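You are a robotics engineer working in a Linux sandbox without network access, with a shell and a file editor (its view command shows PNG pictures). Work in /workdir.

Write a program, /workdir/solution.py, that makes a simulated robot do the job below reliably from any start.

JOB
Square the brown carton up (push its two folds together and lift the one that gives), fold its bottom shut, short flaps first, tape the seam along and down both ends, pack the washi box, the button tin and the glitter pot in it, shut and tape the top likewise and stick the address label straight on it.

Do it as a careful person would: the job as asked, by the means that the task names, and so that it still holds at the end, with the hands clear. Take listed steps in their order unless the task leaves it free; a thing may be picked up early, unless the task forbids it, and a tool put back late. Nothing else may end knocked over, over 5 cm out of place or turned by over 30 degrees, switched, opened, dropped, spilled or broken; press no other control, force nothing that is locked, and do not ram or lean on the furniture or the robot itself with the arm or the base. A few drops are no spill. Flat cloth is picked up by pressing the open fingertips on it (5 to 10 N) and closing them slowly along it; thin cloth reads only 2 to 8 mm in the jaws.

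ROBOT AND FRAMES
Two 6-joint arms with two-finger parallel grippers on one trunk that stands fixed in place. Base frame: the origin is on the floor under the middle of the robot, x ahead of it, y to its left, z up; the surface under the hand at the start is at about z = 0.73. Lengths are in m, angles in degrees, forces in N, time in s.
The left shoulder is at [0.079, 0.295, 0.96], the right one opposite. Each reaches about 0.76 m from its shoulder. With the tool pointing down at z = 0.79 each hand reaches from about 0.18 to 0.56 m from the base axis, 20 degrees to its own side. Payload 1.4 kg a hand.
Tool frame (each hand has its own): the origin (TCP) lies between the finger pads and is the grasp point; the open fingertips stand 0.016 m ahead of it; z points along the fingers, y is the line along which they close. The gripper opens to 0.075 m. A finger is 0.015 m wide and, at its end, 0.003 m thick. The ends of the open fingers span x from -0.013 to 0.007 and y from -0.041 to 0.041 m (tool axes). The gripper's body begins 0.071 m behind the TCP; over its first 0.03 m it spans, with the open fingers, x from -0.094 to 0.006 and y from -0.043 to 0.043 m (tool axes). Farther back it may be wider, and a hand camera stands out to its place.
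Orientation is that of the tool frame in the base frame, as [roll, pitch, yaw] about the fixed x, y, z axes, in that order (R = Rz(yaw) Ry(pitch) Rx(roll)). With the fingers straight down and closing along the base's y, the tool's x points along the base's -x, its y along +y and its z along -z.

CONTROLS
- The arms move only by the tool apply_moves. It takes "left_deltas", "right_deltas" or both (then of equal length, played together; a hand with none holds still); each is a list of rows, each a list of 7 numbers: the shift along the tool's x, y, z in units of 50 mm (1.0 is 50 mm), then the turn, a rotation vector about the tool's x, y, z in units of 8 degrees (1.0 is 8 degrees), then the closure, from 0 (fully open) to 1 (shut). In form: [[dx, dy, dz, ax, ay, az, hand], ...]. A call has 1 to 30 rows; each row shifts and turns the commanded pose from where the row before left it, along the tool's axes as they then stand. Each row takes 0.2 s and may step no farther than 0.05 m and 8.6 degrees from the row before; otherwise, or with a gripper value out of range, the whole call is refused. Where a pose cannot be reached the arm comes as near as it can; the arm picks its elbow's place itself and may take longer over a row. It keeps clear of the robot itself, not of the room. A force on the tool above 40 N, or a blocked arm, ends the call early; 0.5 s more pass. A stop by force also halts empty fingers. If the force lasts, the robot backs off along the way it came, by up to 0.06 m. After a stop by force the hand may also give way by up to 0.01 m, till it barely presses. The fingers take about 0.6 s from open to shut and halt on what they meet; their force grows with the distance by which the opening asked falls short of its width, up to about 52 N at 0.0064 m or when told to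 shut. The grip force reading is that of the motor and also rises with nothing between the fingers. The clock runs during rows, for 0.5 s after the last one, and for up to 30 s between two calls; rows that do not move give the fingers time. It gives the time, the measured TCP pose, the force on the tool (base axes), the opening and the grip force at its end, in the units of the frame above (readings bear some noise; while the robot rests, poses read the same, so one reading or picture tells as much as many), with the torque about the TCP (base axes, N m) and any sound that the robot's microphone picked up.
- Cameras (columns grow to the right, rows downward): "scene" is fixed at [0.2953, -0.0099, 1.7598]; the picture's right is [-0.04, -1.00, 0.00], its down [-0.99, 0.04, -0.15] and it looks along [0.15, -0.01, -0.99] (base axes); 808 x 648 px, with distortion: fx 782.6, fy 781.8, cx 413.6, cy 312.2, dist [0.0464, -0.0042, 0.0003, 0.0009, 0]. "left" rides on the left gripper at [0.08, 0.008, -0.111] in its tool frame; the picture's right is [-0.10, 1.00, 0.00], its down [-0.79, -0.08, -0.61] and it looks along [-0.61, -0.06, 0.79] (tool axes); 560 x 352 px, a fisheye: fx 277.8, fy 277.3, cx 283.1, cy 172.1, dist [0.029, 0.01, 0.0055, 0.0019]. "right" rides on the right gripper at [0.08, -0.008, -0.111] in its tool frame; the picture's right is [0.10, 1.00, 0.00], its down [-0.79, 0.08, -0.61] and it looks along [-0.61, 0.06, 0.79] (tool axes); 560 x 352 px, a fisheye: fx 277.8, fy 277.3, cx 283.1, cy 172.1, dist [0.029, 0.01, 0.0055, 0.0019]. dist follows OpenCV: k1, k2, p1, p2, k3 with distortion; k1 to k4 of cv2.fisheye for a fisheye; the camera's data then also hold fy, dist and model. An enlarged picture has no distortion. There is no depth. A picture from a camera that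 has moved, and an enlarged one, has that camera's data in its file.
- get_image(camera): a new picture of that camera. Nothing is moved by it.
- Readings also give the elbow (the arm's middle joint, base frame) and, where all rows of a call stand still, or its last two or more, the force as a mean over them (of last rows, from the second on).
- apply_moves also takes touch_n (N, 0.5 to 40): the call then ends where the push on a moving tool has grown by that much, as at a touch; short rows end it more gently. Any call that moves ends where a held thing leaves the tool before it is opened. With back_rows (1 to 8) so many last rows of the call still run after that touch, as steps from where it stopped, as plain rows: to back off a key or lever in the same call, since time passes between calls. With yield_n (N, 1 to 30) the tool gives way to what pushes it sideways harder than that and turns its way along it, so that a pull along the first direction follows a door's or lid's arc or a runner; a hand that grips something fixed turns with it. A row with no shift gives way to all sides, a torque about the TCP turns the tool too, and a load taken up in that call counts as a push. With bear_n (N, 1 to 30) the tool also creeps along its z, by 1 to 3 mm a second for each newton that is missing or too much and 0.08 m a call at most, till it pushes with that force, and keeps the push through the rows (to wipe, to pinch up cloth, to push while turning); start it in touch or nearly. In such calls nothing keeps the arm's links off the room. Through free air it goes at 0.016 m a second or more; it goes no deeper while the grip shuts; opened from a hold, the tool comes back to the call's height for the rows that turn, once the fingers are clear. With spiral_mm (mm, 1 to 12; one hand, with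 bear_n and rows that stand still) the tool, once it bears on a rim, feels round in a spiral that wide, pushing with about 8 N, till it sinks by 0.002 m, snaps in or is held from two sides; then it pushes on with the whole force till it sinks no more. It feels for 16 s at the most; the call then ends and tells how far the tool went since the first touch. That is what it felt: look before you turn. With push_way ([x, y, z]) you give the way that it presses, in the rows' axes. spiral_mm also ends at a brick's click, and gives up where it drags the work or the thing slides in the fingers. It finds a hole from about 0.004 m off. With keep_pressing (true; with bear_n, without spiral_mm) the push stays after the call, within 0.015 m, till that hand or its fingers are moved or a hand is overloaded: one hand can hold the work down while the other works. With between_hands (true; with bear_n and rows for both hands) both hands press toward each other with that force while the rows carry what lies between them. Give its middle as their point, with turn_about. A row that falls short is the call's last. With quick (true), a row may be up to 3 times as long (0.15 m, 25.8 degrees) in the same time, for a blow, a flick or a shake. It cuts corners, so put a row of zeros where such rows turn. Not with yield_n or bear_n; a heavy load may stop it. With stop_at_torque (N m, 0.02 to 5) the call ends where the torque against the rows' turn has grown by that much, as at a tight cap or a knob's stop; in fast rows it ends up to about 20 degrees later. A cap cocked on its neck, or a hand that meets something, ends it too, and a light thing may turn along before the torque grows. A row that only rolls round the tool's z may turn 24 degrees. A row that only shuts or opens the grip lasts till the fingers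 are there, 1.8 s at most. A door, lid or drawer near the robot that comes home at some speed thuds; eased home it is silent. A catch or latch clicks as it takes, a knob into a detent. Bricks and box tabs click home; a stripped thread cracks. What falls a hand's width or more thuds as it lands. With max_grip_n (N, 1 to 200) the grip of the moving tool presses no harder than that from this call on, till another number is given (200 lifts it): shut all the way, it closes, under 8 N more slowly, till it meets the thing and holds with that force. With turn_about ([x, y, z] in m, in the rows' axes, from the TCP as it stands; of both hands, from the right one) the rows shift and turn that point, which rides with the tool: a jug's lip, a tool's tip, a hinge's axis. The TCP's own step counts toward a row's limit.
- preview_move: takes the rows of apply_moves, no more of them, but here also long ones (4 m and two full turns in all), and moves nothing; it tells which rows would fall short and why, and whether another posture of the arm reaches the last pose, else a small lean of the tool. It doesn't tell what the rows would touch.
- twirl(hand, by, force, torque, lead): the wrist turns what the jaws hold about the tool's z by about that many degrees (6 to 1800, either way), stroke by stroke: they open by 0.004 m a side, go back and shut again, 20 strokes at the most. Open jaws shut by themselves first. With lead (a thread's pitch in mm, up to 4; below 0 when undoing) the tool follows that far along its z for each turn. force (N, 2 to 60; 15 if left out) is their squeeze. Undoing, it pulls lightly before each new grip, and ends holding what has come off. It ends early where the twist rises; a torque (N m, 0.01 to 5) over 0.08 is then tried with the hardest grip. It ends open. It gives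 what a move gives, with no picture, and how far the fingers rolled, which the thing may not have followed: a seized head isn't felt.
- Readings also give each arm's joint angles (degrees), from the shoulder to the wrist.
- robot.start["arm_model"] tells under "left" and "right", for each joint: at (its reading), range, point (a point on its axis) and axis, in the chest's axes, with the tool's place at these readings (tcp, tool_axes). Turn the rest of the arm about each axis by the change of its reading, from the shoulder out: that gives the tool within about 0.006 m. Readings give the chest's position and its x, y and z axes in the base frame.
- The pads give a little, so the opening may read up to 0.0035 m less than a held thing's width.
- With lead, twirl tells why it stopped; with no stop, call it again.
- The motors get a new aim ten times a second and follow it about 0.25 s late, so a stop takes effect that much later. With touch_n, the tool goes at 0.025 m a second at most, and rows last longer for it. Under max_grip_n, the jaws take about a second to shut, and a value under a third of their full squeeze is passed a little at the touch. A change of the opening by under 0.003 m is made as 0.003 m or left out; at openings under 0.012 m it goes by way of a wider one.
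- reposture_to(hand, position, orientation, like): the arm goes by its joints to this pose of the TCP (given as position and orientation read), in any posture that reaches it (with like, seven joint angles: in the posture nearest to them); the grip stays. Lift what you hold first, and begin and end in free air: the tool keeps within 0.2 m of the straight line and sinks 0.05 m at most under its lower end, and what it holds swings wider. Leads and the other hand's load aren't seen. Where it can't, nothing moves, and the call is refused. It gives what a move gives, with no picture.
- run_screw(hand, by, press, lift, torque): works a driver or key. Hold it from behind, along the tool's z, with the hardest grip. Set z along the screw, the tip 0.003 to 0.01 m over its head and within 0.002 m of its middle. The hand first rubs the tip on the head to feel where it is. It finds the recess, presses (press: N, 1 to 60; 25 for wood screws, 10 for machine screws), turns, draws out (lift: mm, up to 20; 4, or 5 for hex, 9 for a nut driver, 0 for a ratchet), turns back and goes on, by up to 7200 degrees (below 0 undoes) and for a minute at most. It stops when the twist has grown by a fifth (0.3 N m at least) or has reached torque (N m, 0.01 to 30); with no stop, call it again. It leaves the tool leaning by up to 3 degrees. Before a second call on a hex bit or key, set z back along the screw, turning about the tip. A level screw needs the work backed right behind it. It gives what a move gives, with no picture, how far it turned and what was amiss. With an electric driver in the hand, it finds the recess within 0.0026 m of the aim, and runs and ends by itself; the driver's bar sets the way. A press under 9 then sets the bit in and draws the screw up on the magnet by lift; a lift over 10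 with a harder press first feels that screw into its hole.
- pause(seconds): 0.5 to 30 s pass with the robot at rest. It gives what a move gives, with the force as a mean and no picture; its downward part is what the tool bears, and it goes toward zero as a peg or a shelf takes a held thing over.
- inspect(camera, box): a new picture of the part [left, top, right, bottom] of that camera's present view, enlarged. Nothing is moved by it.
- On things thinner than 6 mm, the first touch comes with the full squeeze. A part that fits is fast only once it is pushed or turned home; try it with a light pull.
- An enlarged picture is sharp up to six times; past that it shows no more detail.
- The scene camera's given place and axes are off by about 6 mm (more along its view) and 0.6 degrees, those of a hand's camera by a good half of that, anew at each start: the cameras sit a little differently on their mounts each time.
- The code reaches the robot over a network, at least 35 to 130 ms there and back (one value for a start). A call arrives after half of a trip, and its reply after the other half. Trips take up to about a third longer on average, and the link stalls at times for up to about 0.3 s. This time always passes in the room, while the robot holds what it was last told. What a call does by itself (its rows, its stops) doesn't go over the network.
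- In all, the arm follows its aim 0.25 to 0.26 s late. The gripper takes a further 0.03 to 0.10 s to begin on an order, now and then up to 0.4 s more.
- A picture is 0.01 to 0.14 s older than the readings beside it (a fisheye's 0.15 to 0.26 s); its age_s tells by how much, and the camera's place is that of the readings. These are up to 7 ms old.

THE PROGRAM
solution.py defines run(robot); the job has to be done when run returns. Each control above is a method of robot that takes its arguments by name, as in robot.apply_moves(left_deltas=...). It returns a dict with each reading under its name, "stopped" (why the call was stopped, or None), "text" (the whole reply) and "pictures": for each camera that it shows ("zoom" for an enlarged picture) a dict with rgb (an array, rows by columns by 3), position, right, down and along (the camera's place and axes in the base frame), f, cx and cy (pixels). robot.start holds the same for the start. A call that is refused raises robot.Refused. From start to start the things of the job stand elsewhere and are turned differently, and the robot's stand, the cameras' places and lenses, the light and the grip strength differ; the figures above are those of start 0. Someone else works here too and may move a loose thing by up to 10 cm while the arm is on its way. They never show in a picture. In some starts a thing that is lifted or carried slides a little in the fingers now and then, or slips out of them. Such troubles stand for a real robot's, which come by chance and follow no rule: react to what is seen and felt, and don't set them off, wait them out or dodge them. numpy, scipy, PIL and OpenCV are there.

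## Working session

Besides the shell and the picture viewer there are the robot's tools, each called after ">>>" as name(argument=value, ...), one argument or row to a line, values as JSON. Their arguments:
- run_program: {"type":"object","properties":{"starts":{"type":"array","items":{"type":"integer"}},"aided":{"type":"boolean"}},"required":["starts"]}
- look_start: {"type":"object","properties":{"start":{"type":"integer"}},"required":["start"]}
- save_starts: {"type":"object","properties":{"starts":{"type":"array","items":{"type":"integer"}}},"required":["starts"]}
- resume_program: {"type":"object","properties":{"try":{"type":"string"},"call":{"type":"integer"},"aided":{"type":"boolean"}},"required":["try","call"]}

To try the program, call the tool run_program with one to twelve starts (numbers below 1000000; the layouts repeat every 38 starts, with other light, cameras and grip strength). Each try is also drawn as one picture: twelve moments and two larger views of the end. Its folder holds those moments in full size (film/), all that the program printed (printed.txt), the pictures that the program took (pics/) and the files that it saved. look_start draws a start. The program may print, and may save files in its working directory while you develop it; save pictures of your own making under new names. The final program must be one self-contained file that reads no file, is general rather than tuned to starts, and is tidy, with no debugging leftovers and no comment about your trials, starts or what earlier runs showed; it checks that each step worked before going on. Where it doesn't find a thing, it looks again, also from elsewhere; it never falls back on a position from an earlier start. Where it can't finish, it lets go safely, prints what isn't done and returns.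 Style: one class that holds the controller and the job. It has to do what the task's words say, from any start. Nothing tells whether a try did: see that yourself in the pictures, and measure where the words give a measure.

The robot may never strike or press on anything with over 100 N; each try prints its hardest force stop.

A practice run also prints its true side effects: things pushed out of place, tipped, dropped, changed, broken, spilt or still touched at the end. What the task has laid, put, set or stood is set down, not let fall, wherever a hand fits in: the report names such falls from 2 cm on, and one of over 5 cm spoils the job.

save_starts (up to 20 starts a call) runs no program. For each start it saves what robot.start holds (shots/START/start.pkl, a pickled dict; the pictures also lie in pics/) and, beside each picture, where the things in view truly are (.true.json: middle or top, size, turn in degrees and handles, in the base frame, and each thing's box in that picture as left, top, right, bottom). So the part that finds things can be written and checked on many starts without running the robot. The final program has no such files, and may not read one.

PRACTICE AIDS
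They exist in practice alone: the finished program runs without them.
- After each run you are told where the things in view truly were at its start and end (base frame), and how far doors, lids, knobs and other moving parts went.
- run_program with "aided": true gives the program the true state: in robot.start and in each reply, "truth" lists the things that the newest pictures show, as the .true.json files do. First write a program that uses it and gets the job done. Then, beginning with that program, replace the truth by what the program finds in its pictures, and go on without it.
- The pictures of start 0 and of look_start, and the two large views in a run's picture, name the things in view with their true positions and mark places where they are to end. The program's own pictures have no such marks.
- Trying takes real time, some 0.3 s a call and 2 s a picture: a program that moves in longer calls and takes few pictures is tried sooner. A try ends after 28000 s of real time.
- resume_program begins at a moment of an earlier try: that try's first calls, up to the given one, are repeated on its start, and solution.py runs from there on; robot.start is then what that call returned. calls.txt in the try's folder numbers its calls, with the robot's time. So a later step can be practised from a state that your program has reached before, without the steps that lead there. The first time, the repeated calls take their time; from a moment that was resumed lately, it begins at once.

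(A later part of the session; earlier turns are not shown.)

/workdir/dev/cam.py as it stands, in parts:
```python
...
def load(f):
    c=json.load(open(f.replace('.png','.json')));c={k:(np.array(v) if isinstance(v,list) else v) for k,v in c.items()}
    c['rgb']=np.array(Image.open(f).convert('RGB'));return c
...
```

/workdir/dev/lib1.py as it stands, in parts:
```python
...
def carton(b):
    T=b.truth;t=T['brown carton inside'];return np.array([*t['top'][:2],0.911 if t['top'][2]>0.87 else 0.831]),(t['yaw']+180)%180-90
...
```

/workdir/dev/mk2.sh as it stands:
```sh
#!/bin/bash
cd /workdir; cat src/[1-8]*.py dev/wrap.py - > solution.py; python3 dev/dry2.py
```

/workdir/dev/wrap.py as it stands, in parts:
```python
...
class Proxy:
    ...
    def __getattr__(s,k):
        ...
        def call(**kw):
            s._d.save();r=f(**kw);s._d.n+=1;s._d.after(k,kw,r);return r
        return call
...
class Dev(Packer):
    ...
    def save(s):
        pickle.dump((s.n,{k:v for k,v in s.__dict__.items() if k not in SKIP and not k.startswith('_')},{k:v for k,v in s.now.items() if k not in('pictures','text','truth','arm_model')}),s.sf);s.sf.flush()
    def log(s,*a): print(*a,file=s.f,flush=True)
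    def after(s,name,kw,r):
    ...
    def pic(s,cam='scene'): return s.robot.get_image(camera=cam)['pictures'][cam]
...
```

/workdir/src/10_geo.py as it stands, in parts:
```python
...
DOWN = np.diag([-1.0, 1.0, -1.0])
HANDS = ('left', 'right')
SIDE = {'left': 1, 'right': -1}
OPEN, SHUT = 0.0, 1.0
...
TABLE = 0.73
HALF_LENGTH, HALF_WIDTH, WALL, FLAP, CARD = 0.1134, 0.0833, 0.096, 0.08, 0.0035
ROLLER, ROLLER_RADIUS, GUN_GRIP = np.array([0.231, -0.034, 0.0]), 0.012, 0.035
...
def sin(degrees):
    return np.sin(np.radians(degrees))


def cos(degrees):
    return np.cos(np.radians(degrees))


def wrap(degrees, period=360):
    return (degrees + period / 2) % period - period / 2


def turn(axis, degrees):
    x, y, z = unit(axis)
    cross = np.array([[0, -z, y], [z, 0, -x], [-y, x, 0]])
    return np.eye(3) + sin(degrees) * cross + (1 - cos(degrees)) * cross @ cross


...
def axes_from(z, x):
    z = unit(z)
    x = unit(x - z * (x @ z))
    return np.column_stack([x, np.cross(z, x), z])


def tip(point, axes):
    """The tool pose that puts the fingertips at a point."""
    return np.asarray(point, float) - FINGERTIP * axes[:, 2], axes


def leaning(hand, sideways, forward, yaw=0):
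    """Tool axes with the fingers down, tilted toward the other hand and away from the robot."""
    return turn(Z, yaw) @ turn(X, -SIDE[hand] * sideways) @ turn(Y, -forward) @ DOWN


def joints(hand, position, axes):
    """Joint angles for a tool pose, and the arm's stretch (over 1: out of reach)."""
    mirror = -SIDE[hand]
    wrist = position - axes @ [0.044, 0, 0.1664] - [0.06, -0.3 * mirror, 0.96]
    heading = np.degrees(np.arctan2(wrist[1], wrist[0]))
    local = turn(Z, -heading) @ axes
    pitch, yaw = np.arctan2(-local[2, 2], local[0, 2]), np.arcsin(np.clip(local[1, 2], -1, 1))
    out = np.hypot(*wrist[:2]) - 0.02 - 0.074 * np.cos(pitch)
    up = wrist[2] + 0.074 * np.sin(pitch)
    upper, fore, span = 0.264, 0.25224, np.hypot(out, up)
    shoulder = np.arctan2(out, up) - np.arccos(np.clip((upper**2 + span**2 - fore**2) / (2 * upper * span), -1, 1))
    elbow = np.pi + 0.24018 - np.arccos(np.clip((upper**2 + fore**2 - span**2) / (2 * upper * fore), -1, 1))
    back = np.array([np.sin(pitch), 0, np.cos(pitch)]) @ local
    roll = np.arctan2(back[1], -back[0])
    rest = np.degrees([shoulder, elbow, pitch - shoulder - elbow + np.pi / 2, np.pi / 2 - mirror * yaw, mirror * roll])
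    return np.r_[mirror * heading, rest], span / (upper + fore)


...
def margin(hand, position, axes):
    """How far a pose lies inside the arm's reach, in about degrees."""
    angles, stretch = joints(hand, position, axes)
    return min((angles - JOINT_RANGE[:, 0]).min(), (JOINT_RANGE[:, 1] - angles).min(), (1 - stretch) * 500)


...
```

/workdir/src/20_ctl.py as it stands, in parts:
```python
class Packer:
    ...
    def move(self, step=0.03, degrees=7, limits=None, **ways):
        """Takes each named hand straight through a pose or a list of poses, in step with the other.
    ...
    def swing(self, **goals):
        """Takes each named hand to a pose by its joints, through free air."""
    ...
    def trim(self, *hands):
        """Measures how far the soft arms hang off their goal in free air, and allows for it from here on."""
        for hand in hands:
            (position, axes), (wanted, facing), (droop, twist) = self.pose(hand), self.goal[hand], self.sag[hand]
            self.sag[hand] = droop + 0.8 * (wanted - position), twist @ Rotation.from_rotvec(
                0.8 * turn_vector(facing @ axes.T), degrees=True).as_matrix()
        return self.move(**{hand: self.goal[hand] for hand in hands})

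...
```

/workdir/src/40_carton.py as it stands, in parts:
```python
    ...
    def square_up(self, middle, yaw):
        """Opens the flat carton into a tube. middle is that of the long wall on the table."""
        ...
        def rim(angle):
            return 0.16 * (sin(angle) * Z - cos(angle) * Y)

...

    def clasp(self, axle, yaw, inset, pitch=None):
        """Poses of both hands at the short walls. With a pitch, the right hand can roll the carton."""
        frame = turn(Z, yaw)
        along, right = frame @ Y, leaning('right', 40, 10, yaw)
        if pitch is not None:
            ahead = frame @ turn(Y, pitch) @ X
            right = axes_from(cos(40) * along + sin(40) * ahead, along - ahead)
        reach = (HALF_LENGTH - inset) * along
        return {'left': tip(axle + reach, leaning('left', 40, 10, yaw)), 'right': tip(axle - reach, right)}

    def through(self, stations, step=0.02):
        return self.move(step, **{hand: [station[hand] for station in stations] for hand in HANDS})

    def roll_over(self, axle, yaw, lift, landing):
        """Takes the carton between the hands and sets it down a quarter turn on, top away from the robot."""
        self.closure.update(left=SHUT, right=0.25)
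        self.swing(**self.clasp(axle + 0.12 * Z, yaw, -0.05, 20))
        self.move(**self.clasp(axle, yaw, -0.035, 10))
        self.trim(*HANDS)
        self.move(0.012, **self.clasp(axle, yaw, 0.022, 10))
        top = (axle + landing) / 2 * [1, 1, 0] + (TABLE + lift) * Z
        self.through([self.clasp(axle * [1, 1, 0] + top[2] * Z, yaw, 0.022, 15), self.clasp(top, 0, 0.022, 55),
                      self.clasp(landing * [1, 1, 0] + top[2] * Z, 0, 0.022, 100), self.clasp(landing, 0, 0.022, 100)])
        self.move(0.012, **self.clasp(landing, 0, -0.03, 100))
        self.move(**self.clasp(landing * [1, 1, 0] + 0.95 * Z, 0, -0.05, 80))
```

```bash
cd /workdir; dev/lg 40
```

```text
runs/048_start22
 21 30 through:mo l [463 -68 737] e [2 2 0] [1 0 0] F [6 5 6] o 0 m 58 
 21 30 through:mo r [464 -264 892] e [4 -20 -21] [-7 5 2] F [6 -3 4] o 0 m 21 
 wall 97 B [0,?,0,0] T [0,?,0,0] [0.422,-0.174,0.814] -90.0 0
 22 30 bend_squa:sh l [463 -42 757] e [2 -8 0] [-1 0 1] F [4 -3 -3] o 0 m 62 
 wall 96 B [0,?,0,0] T [0,?,0,0] [0.422,-0.173,0.813] -89.0 0
 23 33 bend_squa:sh l [470 54 955] e [8 -2 -2] [-2 -1 1] F [1 0 -2] o 0 m 35 
 24 36 bend_squa:mo r [454 -176 839] e [-6 -31 -27] [-9 5 2] F [4 -3 10] o 0 m 39 
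 wall 135 B [0,?,0,0] T [0,?,0,0] [0.422,-0.172,0.813] -89.0 0
 25 38 bend_squa:mo r [468 -278 894] e [8 -20 -19] [-8 4 1] F [-7 1 -1] o 0 m 19 
 wall 90 B [0,?,0,0] T [0,?,0,0] [0.425,-0.17,0.813] -89.0 0
 26 40 bend_squa:mo r [471 -353 890] e [11 -15 -1] [-6 4 0] F [-7 3 -1] o 0 m 12 
 wall 74 B [0,?,0,0] T [0,?,0,0] [0.425,-0.17,0.813] -89.0 0
 27 41 run:sw r [444 -397 953] e [44 23 -47] [1 7 2] F [6 -2 2] o 0 m 3 right hand out of reac:row 3 (row 3: joint 4 at its end (1 is at the shoulder); sho
 wall 73 B [0,?,0,0] T [0,?,0,0] [0.425,-0.17,0.813] -89.0 0
 28 get_image scene
{'name': 'brown carton', 'centre': [0.467, -0.169, 0.732], 'size': [0.22, 0.096, 0.004], 'yaw': -89.0, 'tilt': 0, 'foot_top_z': [0.73, 0.733]}
```

```bash
cd /workdir; python3 - <<'E'
s=open('dev/wrap.py').read()
s=s.replace("s._d.save();r=f(**kw);s._d.n+=1;s._d.after(k,kw,r);return r","r=f(**kw);s._d.n+=1;s._d.after(k,kw,r);s._d.save();return r")
open('dev/wrap.py','w').write(s)
E
cat > dev/caps.py <<'E'
import glob
exec(open('/workdir/src/10_geo.py').read())
np.set_printoptions(precision=3,suppress=True,linewidth=200)
def seg(a,b,r,n=8): return [(a+(b-a)*k/n,r) for k in range(n+1)]
def hand_pts(p,R,g=1):
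    w=0.0375*(1-g);S=[]
    for m in(1,-1):
        t=np.array([0,m*(w+0.002),0.012])
        S+=seg(t,np.array([0,m*(w+0.012),-0.06]),0.008,4)+seg(t,np.array([-0.086,m*(w+0.012),-0.064]),0.008,6)
        S+=seg(np.array([-0.008,m*0.03,-0.085]),np.array([-0.08,m*0.03,-0.085]),0.016,3)
    S+=seg(np.array([-0.044,0,-0.1]),np.array([-0.044,0,-0.166]),0.04,2)+seg(np.array([0,0,-0.125]),np.array([0.07,0,-0.12]),0.008,4)+[(np.array([0.088,0,-0.12]),0.02)]
    return [(p+R@c,r) for c,r in S]
def arm_pts(h,p,R,g=1):
    q=np.radians(joints(h,p,R)[0]);m=1 if h=='right' else -1;A=turn(Z,np.degrees(m*q[0]));S=np.array([0.06,-0.3*m,0.96])
    j2=S+A@[0.02,0,0];el=j2+A@[0.264*np.sin(q[1]),0,0.264*np.cos(q[1])];e=q[1]+q[2]-0.24018
    j4=el+A@[0.25224*np.sin(e),0,0.25224*np.cos(e)];j5=p-0.1664*R[:,2]-0.044*R[:,0]
    return seg(j2,el,0.045)+seg(el,j4,0.042)+seg(j4,j5,0.042,2)+hand_pts(p,R,g)
def grasp_R(beta,rev): return turn(Y,-beta)@(turn(Z,180) if rev else np.eye(3))@DOWN
def gun_tool(roller,s,phi,beta=20,rev=1,ug=0.035,tilt=0):
    u=-cos(phi)*Z-sin(phi)*s;v=-cos(phi)*s+sin(phi)*Z;G=turn(s,tilt)@np.column_stack([u,v,np.cross(u,v)])
    return roller+G@(np.array([ug,0,0])-ROLLER),G@grasp_R(beta,rev)
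def gun_pts(p,R,beta=20,rev=1,ug=0.035):
    G=R@grasp_R(beta,rev).T;o=p-G@[ug,0,0]
    S=seg(np.array([-0.05,0,0]),np.array([0.06,0,0]),0.02,5)+[(np.array([0.126+0.03*np.cos(k),0.027+0.03*np.sin(k),0]),0.03) for k in np.arange(8)*np.pi/4]+seg(np.array([0.17,0,0]),ROLLER,0.024,3)
    return [(o+G@c,r) for c,r in S]
def gap(A,B):
    a=np.array([c for c,r in A]);b=np.array([c for c,r in B])
    return (np.linalg.norm(a[:,None]-b[None],axis=2)-np.array([r for c,r in A])[:,None]-np.array([r for c,r in B])[None]).min()
def lean(h,phi,t,cam,yaw=0):
    C=turn(Z,yaw);n=C@Y*(1 if h=='right' else -1);m=C@turn(Y,phi)@X
    return axes_from(cos(t)*n+sin(t)*m,cam*(sin(t)*n-cos(t)*m))
E
cat > tmp/a.py <<'E'
exec(open('/workdir/dev/caps.py').read())
for zr in(0.911,0.831):
  for x in(0.40,0.45,0.50):
    for yaw in(0,15,25,35):
        c=np.array([x,-0.15,zr]);C=turn(Z,yaw);s=C@Y
        P=lambda *v:c+C@np.array(v)
        m=lambda h,p,R:int(margin(h,*tip(p,R)))
        fl=[m('right',P(0.03,0.052,-0.02),lean('right',82,48,1,yaw)),m('right',P(0.03,0.052,0.12),lean('right',82,48,1,yaw)),m('right',P(0.117,0.025,0.11),leaning('right',30,28,yaw)),m('right',P(0.117,0.025,0.06),leaning('right',30,22,yaw)),m('left',P(-0.137,0.06,0.13),leaning('left',30,3,yaw)),m('left',P(-0.03,0.06,-0.02),leaning('left',30,3,yaw)),m('right',P(0,-0.15,0.1),leaning('right',25,15,yaw)),m('left',P(0,0,0),lean('left',91,42,-1,yaw)),m('left',P(0,0,0.08),lean('left',91,42,-1,yaw))]
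        g=[int(margin('right',*gun_tool(c+a*s+v*Z,s,phi))) for a,v,phi in((-0.16,-0.055,-8),(-0.1,-0.055,-8),(-0.1,0.012,0),(-0.05,0.01,20),(0.0,0.01,45),(0.11,0.01,50),(0.11,0.01,70),(0.12,-0.05,70),(0.12,-0.05,90),(0.2,-0.05,90))]
        print(zr,x,yaw,fl,g)
E
python3 tmp/a.py
```

```text
0.911 0.4 0 [18, 18, 39, 40, 24, 46, 13, 55, 29] [38, 35, 53, 43, 19, 8, -29, -27, -134, -208]
0.911 0.4 15 [37, 11, 30, 30, 29, 54, 0, 67, 51] [49, 43, 58, 55, 29, 18, 9, 8, 3, 0]
0.911 0.4 25 [28, 0, 23, 22, 28, 42, -15, 73, 56] [42, 49, 58, 54, 38, 22, 12, 12, 7, 3]
0.911 0.4 35 [17, -12, 14, 13, 18, 30, -25, 75, 58] [36, 41, 48, 54, 43, 27, 16, 15, 9, 5]
0.911 0.45 0 [19, 19, 23, 24, 19, 37, 10, 27, -4] [44, 42, 59, 49, 24, 6, -13, -11, -10, -81]
0.911 0.45 15 [32, 2, 2, 1, 25, 50, -18, 53, 20] [52, 52, 65, 62, 36, 23, 13, 13, 8, 2]
0.911 0.45 25 [19, -13, -10, -12, 25, 46, -34, 64, 31] [44, 51, 59, 60, 45, 28, 18, 17, 13, 8]
0.911 0.45 35 [6, -31, -23, -25, 21, 35, -65, 70, 37] [37, 42, 49, 60, 47, 35, 23, 22, 9, 11]
0.911 0.5 0 [20, 13, -16, -18, 8, 1, 1, -10, -39] [53, 51, 67, 53, 28, -5, -21, -19, -31, -100]
0.911 0.5 15 [21, -16, -38, -41, 18, 36, -40, 17, -12] [55, 62, 71, 70, 41, 28, 18, 18, 13, -9]
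0.911 0.5 25 [4, -33, -51, -55, 15, 47, -75, 30, 0] [46, 52, 60, 69, 52, 34, 24, 23, 19, 13]
0.911 0.5 35 [-15, -55, -64, -68, 3, 39, -107, 37, 6] [39, 43, 50, 69, 53, 42, 30, 29, 10, 17]
0.831 0.4 0 [18, 18, 57, 57, 43, 61, 31, 55, 55] [22, 19, 34, 43, 19, 12, -11, -18, -147, -219]
0.831 0.4 15 [37, 28, 49, 47, 42, 54, 19, 67, 67] [36, 29, 39, 37, 29, 18, 9, 8, 3, -5]
0.831 0.4 25 [42, 17, 42, 40, 29, 42, 9, 76, 73] [42, 38, 45, 36, 38, 22, 12, 12, 7, 3]
0.831 0.4 35 [30, 5, 35, 33, 18, 30, -4, 78, 75] [36, 41, 48, 36, 29, 27, 16, 15, 0, 5]
0.831 0.45 0 [19, 19, 50, 49, 38, 52, 28, 47, 27] [30, 28, 41, 49, 24, 15, 2, -4, -25, -94]
0.831 0.45 15 [38, 21, 40, 32, 44, 58, 12, 64, 53] [46, 39, 48, 45, 36, 23, 13, 13, 8, -13]
0.831 0.45 25 [32, 7, 26, 17, 35, 46, -6, 71, 64] [44, 49, 55, 43, 42, 28, 18, 17, 13, 8]
0.831 0.45 35 [19, -6, 13, 4, 23, 35, -30, 72, 70] [37, 42, 49, 43, 33, 35, 23, 22, 0, 11]
0.831 0.5 0 [20, 20, 19, 10, 32, 19, 23, 8, -10] [40, 38, 49, 53, 28, 19, -7, -14, -45, -113]
0.831 0.5 15 [34, 9, -3, -13, 39, 55, -7, 36, 17] [55, 50, 58, 53, 41, 28, 18, 18, 13, -25]
0.831 0.5 25 [18, -15, -17, -27, 39, 50, -40, 49, 30] [46, 52, 60, 52, 49, 34, 24, 23, 16, 13]
0.831 0.5 35 [-7, -26, -30, -40, 27, 39, -75, 56, 37] [39, 43, 50, 53, 40, 42, 30, 26, 2, 14]
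```

```bash
cd /workdir; python3 - <<'E'
s=open('src/40_carton.py').read()
a=s.index("    def clasp(")
s=s[:a]+'''    def clasp(self, axle, yaw, inset, pitch=None):
        """Poses of both hands at the short walls. With a pitch, the right hand can roll the carton."""
        frame = turn(Z, yaw)
        along, right = frame @ Y, leaning('right', 40, 10)
        if pitch is not None:
            ahead = frame @ turn(Y, pitch) @ X
            right = axes_from(cos(40) * along + sin(40) * ahead, along - ahead)
        reach = (HALF_LENGTH - inset) * along
        return {'left': tip(axle + reach, leaning('left', 40, 10)), 'right': tip(axle - reach, right)}

    def through(self, stations, step=0.02):
        return self.move(step, **{hand: [station[hand] for station in stations] for hand in HANDS})

    def roll_over(self, axle, yaw, height, heading):
        """Takes the carton between the hands and sets it down a quarter turn on, its near side up."""
        landing = self.place + height * Z
        self.closure.update(left=SHUT, right=0.25)
        self.swing(**self.clasp(axle + 0.12 * Z, yaw, -0.06, 25))
        self.move(**self.clasp(axle, yaw, -0.04, 12))
        self.trim(*HANDS)
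        self.move(0.012, **self.clasp(axle, yaw, 0.022, 12))
        top = (axle + landing) / 2 * [1, 1, 0] + (TABLE + 0.165) * Z
        self.through([self.clasp(axle * [1, 1, 0] + (top[2] - 0.02) * Z, yaw, 0.022, 20),
                      self.clasp(top, (yaw + heading) / 2, 0.022, 55),
                      self.clasp(landing * [1, 1, 0] + (top[2] - 0.01) * Z, heading, 0.022, 95),
                      self.clasp(landing, heading, 0.022, 102)])
        self.move(0.012, **self.clasp(landing, heading, -0.035, 102))
        self.move(**self.clasp(landing * [1, 1, 0] + 0.97 * Z, heading, -0.06, 70))

    def at(self, across, along, up):
        """A point given from the middle of the carton's rim."""
        return self.rim + turn(Z, self.yaw) @ [across, along, up]

    def fold_short_flaps(self):
        def station(angle, radius=0.06):
            return {hand: tip(self.at(0, SIDE[hand] * (0.111 - radius * sin(angle)), radius * cos(angle)),
                              leaning(hand, 28, 15)) for hand in HANDS}

        self.closure.update(left=SHUT, right=SHUT)
        self.swing(**station(-30, 0.11))
        self.move(**station(-35))
        self.trim(*HANDS)
        self.through([station(angle) for angle in range(-20, 131, 15)], 0.012)
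        self.through([station(angle) for angle in (100, 70, 40)] + [station(20, 0.12)])

    def fold_long_flaps(self):
        """The right hand holds the short flaps down till the near flap covers them, then fetches the far one."""
        def near(inward, up):
            return tip(self.at(inward - 0.087, 0.06, up), leaning('left', 30, 3, self.yaw))

        def far(inward, up, lean):
            return tip(self.at(0.082 - inward, 0.025, up), leaning('right', 30, lean))

        bar = slanting('right', 48, 8, self.yaw)
        self.swing(left=near(-0.05, 0.13), right=tip(self.at(0.03, 0.052, 0.12), bar))
        self.trim(*HANDS)
        self.move(0.015, left=near(-0.04, 0.075), right=tip(self.at(0.03, 0.052, -0.02), bar))
        self.move(0.008, left=[near(-0.02, 0.058), near(-0.005, 0.05), near(0.015, 0.042), near(0.035, 0.032)])
        self.move(right=tip(self.at(0.04, 0.012, 0.12), bar))
        self.swing(right=far(0, 0.13, 30))
        self.move(right=[far(-0.035, 0.11, 28), far(-0.035, 0.06, 22)])
        self.move(0.012, right=[far(-0.01, 0.06, 22), far(0.02, 0.055, 22), far(0.045, 0.04, 15)])
        self.move(0.012, left=[near(0.05, 0.025), near(0.058, 0), near(0.058, -0.025)],
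                  right=[far(0.055, 0.02, 12), far(0.06, 0, 10), far(0.06, -0.025, 10)])
        self.move(left=near(0.04, 0.085), right=far(0.03, 0.1, 20))
'''
open('src/40_carton.py','w').write(s)
s=open('src/10_geo.py').read()
s=s.replace('''def joints(''','''def slanting(hand, slope, forward, yaw):
    """Tool axes with the fingers sloping down toward the other hand, closing level, the camera on top."""
    return turn(Z, yaw) @ turn(Y, -forward) @ turn(X, -SIDE[hand] * (90 - slope)) @ turn(Z, -90 * -SIDE[hand]) @ DOWN


def joints(''',1)
open('src/10_geo.py','w').write(s)
s=open('dev/wrap.py').read()
s+='''    def park(s):
        s.swing(left=tip([0.33,0.33,1.0],leaning('left',10,20)),right=tip([0.33,-0.5,1.0],leaning('right',10,20)))
    def tube(s,park=True):
        if park: s.park()
        s.pic();T=s.truth;l,r=[np.array(T[f'brown carton {k} wall']['centre']) for k in('left','right')]
        if l[1]<r[1]: l,r=r,l
        s.log('      tube',(l+r)/2,T['brown carton left wall']['axis'],T['brown carton'],l,r)
        return (l+r)/2,wrap(T['brown carton']['yaw']+90,180)
    def find_rim(s,z,park=True):
        if park: s.park()
        s.pic();t=s.truth['brown carton inside'];s.rim=np.array([*t['top'][:2],z]);s.yaw=wrap(t['yaw']+90,180)
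'''
open('dev/wrap.py','w').write(s)
E
cat > tmp/a.py <<'E'
exec(open('/workdir/dev/caps.py').read())
print(lean('right',82,48,1,10),slanting('right',48,8,10),lean('left',91,42,-1,10),slanting('left',42,-1,10),sep='\n')
E
python3 tmp/a.py
```

```text
[[-0.221  0.975 -0.014]
 [ 0.716  0.172  0.677]
 [ 0.663  0.139 -0.736]]
[[-0.221  0.975 -0.014]
 [ 0.716  0.172  0.677]
 [ 0.663  0.139 -0.736]]
[[-0.129  0.985  0.118]
 [ 0.657  0.174 -0.734]
 [-0.743 -0.017 -0.669]]
[[ 0.129 -0.985  0.118]
 [-0.657 -0.174 -0.734]
 [ 0.743  0.017 -0.669]]
```

```bash
cd /workdir; dev/mk2.sh <<'E' 2>&1 | tail -20
def run(robot):
    b=Dev(robot);b.place=np.array([0.45,-0.15,TABLE])
    t=b.truth['brown carton'];b.square_up(np.array([*t['centre'][:2],TABLE]),t['yaw']+90)
    if type(robot).__name__=='Fake': axle,yaw=b.place+0.08*Z,0
    else: axle,yaw=b.tube()
    b.roll_over(axle,yaw,0.128,15)
    if type(robot).__name__=='Fake': b.rim,b.yaw=b.place+0.177*Z,15
    else: b.find_rim(0.907)
    b.fold_short_flaps();b.fold_long_flaps();b.park();b.pic()
E
```

```text
eased call 1 left 6 [27. 70. 14. 93. 83. 27.] 1.042
eased call 30 right 8 [-12.  67.  44. 101.  49.  53.] 0.966
eased call 30 right 10 [-11.  76.  33. 107.  51.  56.] 0.986
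eased call 31 right 16 [-17.  86.  14. 120.  55.  50.] 1.046
eased call 32 right 12 [-23.  73.  14. 119.  42.  31.] 1.015
dry ok 48 calls 89 s
```

>>> run_program(
  starts=[22],
  aided=true,
)

```text
start 22: the program crashed; ended at 57 s after 36 calls; force stops 1, the hardest at 42 N; side effects: none; picture: runs/049_start22/film.png
truly, at the start (base frame, m): brown carton middle [0.484, -0.094, 0.732], turned -91.0 degrees; washi box middle [0.57, 0.227, 0.75], turned -108.0 degrees; brown carton inside top [0.442, -0.094, 0.813], turned -91.0 degrees; button tin middle [0.664, 0.248, 0.752], turned -95.0 degrees; glitter pot middle [0.641, 0.162, 0.761], turned -105.0 degrees; address label middle [0.765, 0.175, 0.811], turned -105.0 degrees; brown carton left bottom flap middle [0.4, -0.063, 0.738], turned to 0.0 degrees (shut 90.0, open 0.0); brown carton front bottom flap middle [0.395, -0.093, 0.732], turned to 0.0 degrees (shut 90.0, open 0.0); brown carton back bottom flap middle [0.393, -0.253, 0.741], turned to 0.0 degrees (shut 90.0, open 0.0); brown carton left wall middle [0.485, -0.064, 0.738], turned to 2.0 degrees (shut 90.0, open 0.0); brown carton back wall middle [0.482, -0.254, 0.741], turned to 178.0 degrees (shut 90.0, open 0.0); brown carton left top flap middle [0.57, -0.065, 0.738], turned to 0.0 degrees (shut 90.0, open 0.0); brown carton front top flap middle [0.573, -0.095, 0.732], turned to 0.0 degrees (shut 90.0, open 0.0); brown carton back top flap middle [0.571, -0.255, 0.741], turned to 0.0 degrees (shut 90.0, open 0.0)
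truly, at the end (base frame, m): brown carton middle [0.461, -0.085, 0.732], turned -92.0 degrees; washi box middle [0.57, 0.227, 0.75], turned -108.0 degrees; brown carton inside top [0.419, -0.083, 0.813], turned -92.0 degrees; button tin middle [0.664, 0.248, 0.752], turned -95.0 degrees; glitter pot middle [0.641, 0.162, 0.761], turned -105.0 degrees; address label middle [0.765, 0.175, 0.811], turned -105.0 degrees; brown carton right bottom flap middle [0.368, -0.267, 0.759], turned to 0.0 degrees (shut 90.0, open 0.0); brown carton back bottom flap middle [0.366, -0.232, 0.79], turned to 0.3 degrees (shut 90.0, open 0.0); red tape gun middle [0.55, -0.472, 0.759], turned -20.0 degrees; brown carton right wall middle [0.453, -0.271, 0.759], turned to 19.8 degrees (shut 90.0, open 0.0); brown carton back wall middle [0.455, -0.235, 0.79], turned to 160.2 degrees (shut 90.0, open 0.0); brown carton right top flap middle [0.538, -0.274, 0.759], turned to 0.0 degrees (shut 90.0, open 0.0); brown carton back top flap middle [0.544, -0.239, 0.79], turned to 0.3 degrees (shut 90.0, open 0.0)
truly, parts that move: brown carton left bottom flap turns from 90 (shut) to 0 (open) degrees: 0 at the start, 0 to 0.2 on the way, 0.2 at the end; brown carton front bottom flap turns from 90 (shut) to 0 (open) degrees: 0 at the start, 0 to 0.5 on the way, 0.5 at the end; brown carton back bottom flap turns from 90 (shut) to 0 (open) degrees: 0 at the start, 0 to 0.3 on the way, 0.3 at the end; brown carton left wall turns from 90 (shut) to 0 (open) degrees: 2 at the start, 2 to 79.5 on the way, 19.8 at the end; brown carton back wall turns from 90 (shut) to 0 (open) degrees: 178 at the start, 100.5 to 178 on the way, 160.2 at the end; brown carton left top flap turns from 90 (shut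) to 0 (open) degrees: 0 at the start, 0 to 0.2 on the way, 0.2 at the end; brown carton front top flap turns from 90 (shut) to 0 (open) degrees: 0 at the start, 0 to 0.3 on the way, 0.3 at the end; brown carton back top flap turns from 90 (shut) to 0 (open) degrees: 0 at the start, 0 to 0.3 on the way, 0.3 at the end
Traceback (most recent call last):
  File "solution.py", line 448, in run
    else: axle,yaw=b.tube()
                   ~~~~~~^^
  File "solution.py", line 437, in tube
    s.pic();T=s.truth;l,r=[np.array(T[f'brown carton {k} wall']['centre']) for k in('left','right')]
                                    ~^^^^^^^^^^^^^^^^^^^^^^^^^^
KeyError: 'brown carton right wall'
```

```bash
cd /workdir; dev/lg 85
```

```text
runs/049_start22
 1 3 square_up:sw l [487 31 891] e [1 -1 1] [1 -1 0] F [-7 3 -2] o 0 m 2 
 1 3 square_up:sw r [482 -381 890] e [3 -1 0] [-1 0 -1] F [-8 2 -2] o 0 m 3 
 wall 2 B [0,?,0,0] T [0,?,0,0] [0.442,-0.094,0.813] -91.0 0
 2 4 square_up:mo l [483 30 758] e [-3 -2 3] [0 1 0] F [-4 3 2] o 0 m 8 
 2 4 square_up:mo r [477 -379 758] e [-2 2 3] [0 0 0] F [-1 -1 2] o 0 m 25 
 3 5 square_up:tr l [488 30 756] e [2 -2 1] [0 0 0] F [-9 4 1] o 0 m 8 
 3 5 square_up:tr r [479 -381 755] e [0 0 0] [0 0 0] F [-6 3 1] o 0 m 26 
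 4 6 square_up:sh l [486 32 743] e [0 0 2] [0 0 0] F [0 1 1] o 0 m 9 
 4 6 square_up:sh r [480 -381 742] e [1 0 1] [0 0 0] F [0 0 2] o 0 m 28 
 5 7 plant:sh l [487 33 738] e [0 1 1] [0 0 0] F [2 0 2] o 0 m 9 
 6 8 plant:sh l [486 33 733] e [0 1 0] [0 0 0] F [-7 4 2] o 0 m 10 
 7 8 plant:sh l [488 33 731] e [1 1 2] [0 0 0] F [0 1 5] o 0 m 10 
 8 9 plant:sh l [487 32 731] e [1 0 6] [0 0 0] F [-7 4 8] o 0 m 10 
 9 10 plant:sh r [481 -381 737] e [2 0 0] [0 0 0] F [-1 0 1] o 0 m 28 
 10 11 plant:sh r [481 -381 733] e [2 0 0] [0 0 0] F [0 -1 2] o 0 m 29 
 11 11 plant:sh r [481 -381 729] e [2 0 0] [0 0 0] F [-2 1 2] o 0 m 29 
 12 12 plant:sh r [482 -381 728] e [3 0 3] [0 0 0] F [-5 1 9] o 0 m 30 
 13 13 plant:sh r [482 -381 727] e [3 0 6] [0 0 0] F [-4 0 12] o 0 m 30 
 14 14 catch_fol:mo r [481 -391 738] e [3 0 0] [0 0 0] F [-4 2 2] o 0 m 27 
 15 15 catch_fol:sh r [479 -387 736] e [0 -1 -2] [0 0 0] F [4 -2 -1] o 0 m 27 
 16 16 catch_fol:tr r [479 -386 736] e [0 0 -2] [0 0 0] F [3 -1 -2] o 0 m 27 
 17 17 catch_fol:sh r [477 -381 736] e [-2 0 -2] [0 0 1] F [6 -3 -3] o 0 m 28 
 18 18 catch_fol:tr r [479 -380 737] e [0 1 -1] [0 0 0] F [6 -3 -2] o 0 m 28 
 19 20 catch_fol:sh r [480 -343 735] e [0 -17 -3] [-4 0 1] F [5 -8 0] o 0 m 34 
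 wall 2 B [0,?,0,0] T [0,?,0,0] [0.442,-0.076,0.814] -90.0 0
 20 25 raise_fol:mo l [486 30 731] e [-1 -2 6] [-1 0 0] F [6 0 10] o 0 m 9 
 20 25 raise_fol:mo r [488 -324 840] e [7 -28 -6] [-6 -2 2] F [1 -15 1] o 0 m 18 
 wall 2 B [0,?,0,0] T [0,?,0,0] [0.444,-0.05,0.841] -89.0 16
 21 28 raise_fol:mo l [487 32 731] e [-1 0 6] [0 1 0] F [-7 4 9] o 0 m 9 
 21 28 raise_fol:mo r [482 -345 742] e [2 -2 4] [-1 0 -1] F [0 1 2] o 0 m 32 
 wall 2 B [0,?,0,0] T [0,?,0,0] [0.442,-0.075,0.814] -90.0 0
 22 30 catch_fol:mo r [483 -394 744] e [4 -3 3] [-1 -1 -1] F [-7 2 1] o 0 m 26 
 23 30 catch_fol:sh r [480 -388 742] e [1 -2 1] [-1 0 0] F [6 -3 -1] o 0 m 27 
 24 31 catch_fol:tr r [482 -389 743] e [3 -3 2] [-1 0 0] F [-7 2 2] o 0 m 27 
 25 32 catch_fol:sh r [478 -382 740] e [-1 -1 -1] [0 0 0] F [6 -2 0] o 0 m 28 
 26 33 catch_fol:tr r [478 -381 741] e [-1 0 0] [0 0 0] F [8 -3 -2] o 0 m 28 
 27 36 catch_fol:sh r [480 -342 738] e [0 -16 -3] [-3 0 1] F [6 -8 -1] o 0 m 34 
 wall 2 B [0,?,0,0] T [0,?,0,0] [0.442,-0.074,0.814] -90.0 0
 28 40 raise_fol:mo l [486 31 731] e [-1 -2 6] [0 1 0] F [-6 8 8] o 0 m 10 
 28 40 raise_fol:mo r [485 -296 847] e [4 -1 -2] [0 -1 0] F [1 -4 -1] o 0 m 18 
 wall 46 B [0,?,0,0] T [0,?,0,0] [0.444,-0.077,0.814] -89.0 0
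 29 44 through:mo l [468 -4 737] e [18 40 0] [10 -3 2] F [-5 5 7] o 10 m 62 stopped in row 16 (left hand): the force on the tool passed its limit at 42 N (the readings are from after the stop); the co
 29 44 through:mo r [450 -259 889] e [0 -15 -6] [-2 0 1] F [-3 0 0] o 0 m 27 stopped in row 16 (left hand): the force on the tool passed its limit at 42 N (the readings are from after the stop); the c
 wall 80 B [0,?,0,0] T [0,?,0,0] [0.419,-0.116,0.817] -93.0 2
 30 46 bend_squa:sh l [468 32 746] e [0 1 -11] [1 0 0] F [6 -2 -2] o 0 m 68 stops so far:1, the hardest at 42 N
 wall 21 B [0,?,0,0] T [0,?,0,0] [0.419,-0.083,0.813] -92.0 0
 31 48 bend_squa:sh l [476 121 947] e [8 0 -10] [1 -1 0] F [0 0 -2] o 0 m 29 stops so far:1, the hardest at 42 N
 wall 20 B [0,?,0,0] T [0,?,0,0] [0.419,-0.083,0.813] -92.0 0
 32 51 bend_squa:mo r [450 -154 844] e [0 -9 -4] [-2 -1 1] F [-1 0 2] o 0 m 45 stops so far:1, the hardest at 42 N
 33 53 bend_squa:mo r [454 -261 889] e [4 -3 -6] [-2 -1 0] F [-6 1 0] o 0 m 25 stops so far:1, the hardest at 42 N
 34 54 bend_squa:mo r [456 -336 878] e [6 2 4] [1 -1 -1] F [-6 2 -1] o 0 m 18 stops so far:1, the hardest at 42 N
 35 57 park:sw l [331 327 998] e [1 -3 -2] [0 0 0] F [4 1 2] o 0 m 22 stops so far:1, the hardest at 42 N
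 35 57 park:sw r [332 -501 999] e [2 -1 -1] [1 0 0] F [3 -4 1] o 0 m 11 stops so far:1, the hardest at 42 N
 36 get_image scene
```

```bash
cd /workdir; cat > tmp/a.py <<'E'
import json,numpy as np
for s in range(38):
    T={}
    for k in('scene','left','right'):
        for t in json.load(open(f'/workdir/shots/{s}/pics/000_{k}.true.json'))['things']: T[t['name']]=t
    f=lambda n:(np.round(T[n]['centre'][:2],2).tolist(),round(T[n]['yaw'])) if n in T else None
    g=T.get('red tape gun')
    print(s,'C',f('brown carton'),'G',(np.round(g['handles'][0][:2],2).tolist(),g['yaw']) if g and 'handles' in g else g and f('red tape gun'),'L',f('address label'),'F',f('label feeder'),'W',f('washi box'),'T',f('button tin') and f('button tin')[0],'P',f('glitter pot') and f('glitter pot')[0])
E
python3 tmp/a.py; python3 dev/lay.py
```

```text
0 C ([0.47, -0.07], -83) G None L ([0.55, 0.28], -52) F ([0.57, 0.3], -52) W ([0.39, 0.16], -55) T [0.43, 0.25] P [0.48, 0.18]
1 C ([0.34, -0.1], -87) G None L ([0.32, 0.23], 68) F ([0.3, 0.24], 68) W ([0.51, 0.15], 65) T [0.41, 0.14] P [0.44, 0.23]
2 C ([0.5, -0.18], -79) G None L ([0.65, 0.14], -77) F ([0.67, 0.14], -77) W ([0.45, 0.09], -80) T [0.52, 0.16] P [0.54, 0.07]
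3 C ([0.48, -0.2], -78) G None L ([0.54, 0.09], 135) F ([0.52, 0.07], 135) W ([0.68, 0.24], 132) T [0.65, 0.14] P [0.59, 0.21]
4 C ([0.49, -0.23], -67) G None L ([0.47, 0.08], 81) F ([0.45, 0.08], 81) W ([0.67, 0.05], 78) T [0.58, 0.02] P [0.6, 0.1]
5 C ([0.42, -0.16], -106) G None L ([0.47, 0.19], -53) F ([0.49, 0.21], -53) W ([0.31, 0.07], -56) T [0.35, 0.16] P [0.41, 0.08]
6 C None G None L ([0.48, 0.27], 4) F ([0.47, 0.3], 4) W ([0.49, 0.07], 1) T [0.44, 0.15] P [0.53, 0.16]
7 C ([0.5, -0.2], -92) G None L ([0.54, 0.17], -25) F ([0.55, 0.2], -25) W ([0.45, -0.01], -28) T [0.45, 0.09] P [0.53, 0.05]
8 C ([0.48, -0.08], -68) G None L ([0.6, 0.19], -101) F ([0.62, 0.18], -101) W ([0.4, 0.23], -104) T [0.49, 0.25] P [0.47, 0.17]
9 C ([0.48, -0.17], -89) G None L ([0.63, 0.12], -110) F ([0.66, 0.11], -110) W ([0.44, 0.18], -113) T [0.54, 0.2] P [0.5, 0.11]
10 C None G None L ([0.57, 0.35], 5) F ([0.57, 0.38], 5) W ([0.59, 0.15], 2) T [0.54, 0.23] P [0.63, 0.24]
11 C ([0.44, -0.09], -73) G None L ([0.38, 0.28], 38) F ([0.36, 0.3], 38) W ([0.5, 0.12], 35) T [0.42, 0.16] P [0.49, 0.21]
12 C None G None L ([0.51, 0.05], -170) F ([0.52, 0.03], -170) W ([0.48, 0.25], -173) T [0.54, 0.18] P [0.45, 0.16]
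13 C ([0.43, -0.2], -97) G None L ([0.63, 0.15], -67) F None W ([0.44, 0.07], -70) T [0.5, 0.15] P [0.54, 0.07]
14 C ([0.56, -0.14], -121) G None L ([0.64, 0.14], -76) F None W ([0.44, 0.1], -79) T [0.51, 0.16] P [0.53, 0.07]
15 C ([0.43, -0.14], -90) G None L ([0.66, 0.14], -78) F None W ([0.46, 0.1], -81) T [0.54, 0.16] P [0.55, 0.08]
16 C ([0.38, -0.13], -91) G None L ([0.55, 0.18], -97) F ([0.57, 0.18], -97) W ([0.35, 0.21], -100) T [0.44, 0.24] P [0.43, 0.15]
17 C ([0.41, -0.11], -88) G None L ([0.5, 0.2], -70) F ([0.53, 0.2], -70) W ([0.32, 0.13], -73) T [0.38, 0.2] P [0.41, 0.11]
18 C ([0.52, -0.13], -99) G None L ([0.55, 0.12], -159) F ([0.56, 0.1], -159) W ([0.48, 0.31], -162) T [0.55, 0.25] P [0.47, 0.22]
19 C ([0.53, -0.2], -90) G None L ([0.54, 0.08], -154) F ([0.55, 0.06], -154) W ([0.45, 0.26], -157) T [0.53, 0.2] P [0.45, 0.16]
20 C ([0.41, -0.2], -73) G None L ([0.47, 0.11], -170) F ([0.48, 0.08], -170) W ([0.44, 0.3], -173) T [0.49, 0.23] P [0.41, 0.21]
21 C ([0.38, -0.2], -71) G None L ([0.33, 0.07], 113) F ([0.3, 0.06], 113) W ([0.51, 0.15], 110) T [0.45, 0.07] P [0.42, 0.16]
22 C ([0.48, -0.09], -91) G None L ([0.76, 0.18], -105) F None W ([0.57, 0.23], -108) T [0.66, 0.25] P [0.64, 0.16]
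23 C ([0.48, -0.2], -90) G None L ([0.57, 0.07], 120) F ([0.55, 0.06], 120) W ([0.74, 0.17], 117) T [0.69, 0.09] P [0.65, 0.17]
24 C ([0.4, -0.18], -92) G None L ([0.5, 0.16], 60) F ([0.48, 0.17], 60) W ([0.67, 0.05], 57) T [0.58, 0.06] P [0.62, 0.14]
25 C None G None L ([0.57, 0.16], -131) F ([0.59, 0.14], -131) W ([0.42, 0.29], -134) T [0.51, 0.27] P [0.45, 0.2]
26 C ([0.46, -0.05], -92) G None L ([0.56, 0.2], 172) F ([0.56, 0.18], 172) W ([0.59, 0.4], 169) T [0.62, 0.32] P [0.53, 0.33]
27 C None G None L ([0.52, 0.07], 110) F ([0.5, 0.06], 110) W ([0.71, 0.14], 107) T [0.65, 0.07] P [0.62, 0.15]
28 C ([0.47, -0.14], -67) G None L ([0.46, 0.16], 74) F ([0.44, 0.16], 74) W ([0.66, 0.1], 71) T [0.56, 0.08] P [0.59, 0.17]
29 C ([0.42, -0.15], -57) G None L ([0.47, 0.12], -165) F ([0.48, 0.09], -165) W ([0.42, 0.31], -168) T [0.48, 0.24] P [0.4, 0.22]
30 C None G None L ([0.44, 0.22], 111) F ([0.41, 0.21], 111) W ([0.62, 0.29], 108) T [0.56, 0.22] P [0.53, 0.3]
31 C None G None L ([0.51, 0.06], -175) F ([0.51, 0.04], -175) W ([0.49, 0.27], -178) T [0.54, 0.19] P [0.45, 0.18]
32 C ([0.43, -0.14], -90) G None L ([0.58, 0.12], -165) F ([0.58, 0.1], -165) W ([0.52, 0.32], -168) T [0.59, 0.25] P [0.5, 0.22]
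33 C ([0.48, -0.09], -76) G None L ([0.5, 0.18], 120) F ([0.48, 0.16], 120) W ([0.67, 0.28], 117) T [0.62, 0.2] P [0.58, 0.27]
34 C ([0.46, -0.24], -88) G None L ([0.41, 0.15], 90) F ([0.39, 0.15], 90) W ([0.62, 0.15], 87) T [0.53, 0.1] P [0.53, 0.19]
35 C ([0.43, -0.11], -63) G None L ([0.47, 0.19], 94) F ([0.44, 0.19], 94) W ([0.67, 0.21], 91) T [0.59, 0.16] P [0.58, 0.25]
36 C ([0.43, -0.04], -89) G None L ([0.54, 0.2], -92) F ([0.57, 0.2], -92) W ([0.34, 0.21], -95) T [0.43, 0.25] P [0.42, 0.16]
37 C ([0.39, -0.04], -112) G None L ([0.49, 0.37], -12) F ([0.5, 0.4], -12) W ([0.45, 0.18], -15) T [0.43, 0.27] P [0.51, 0.25]
```

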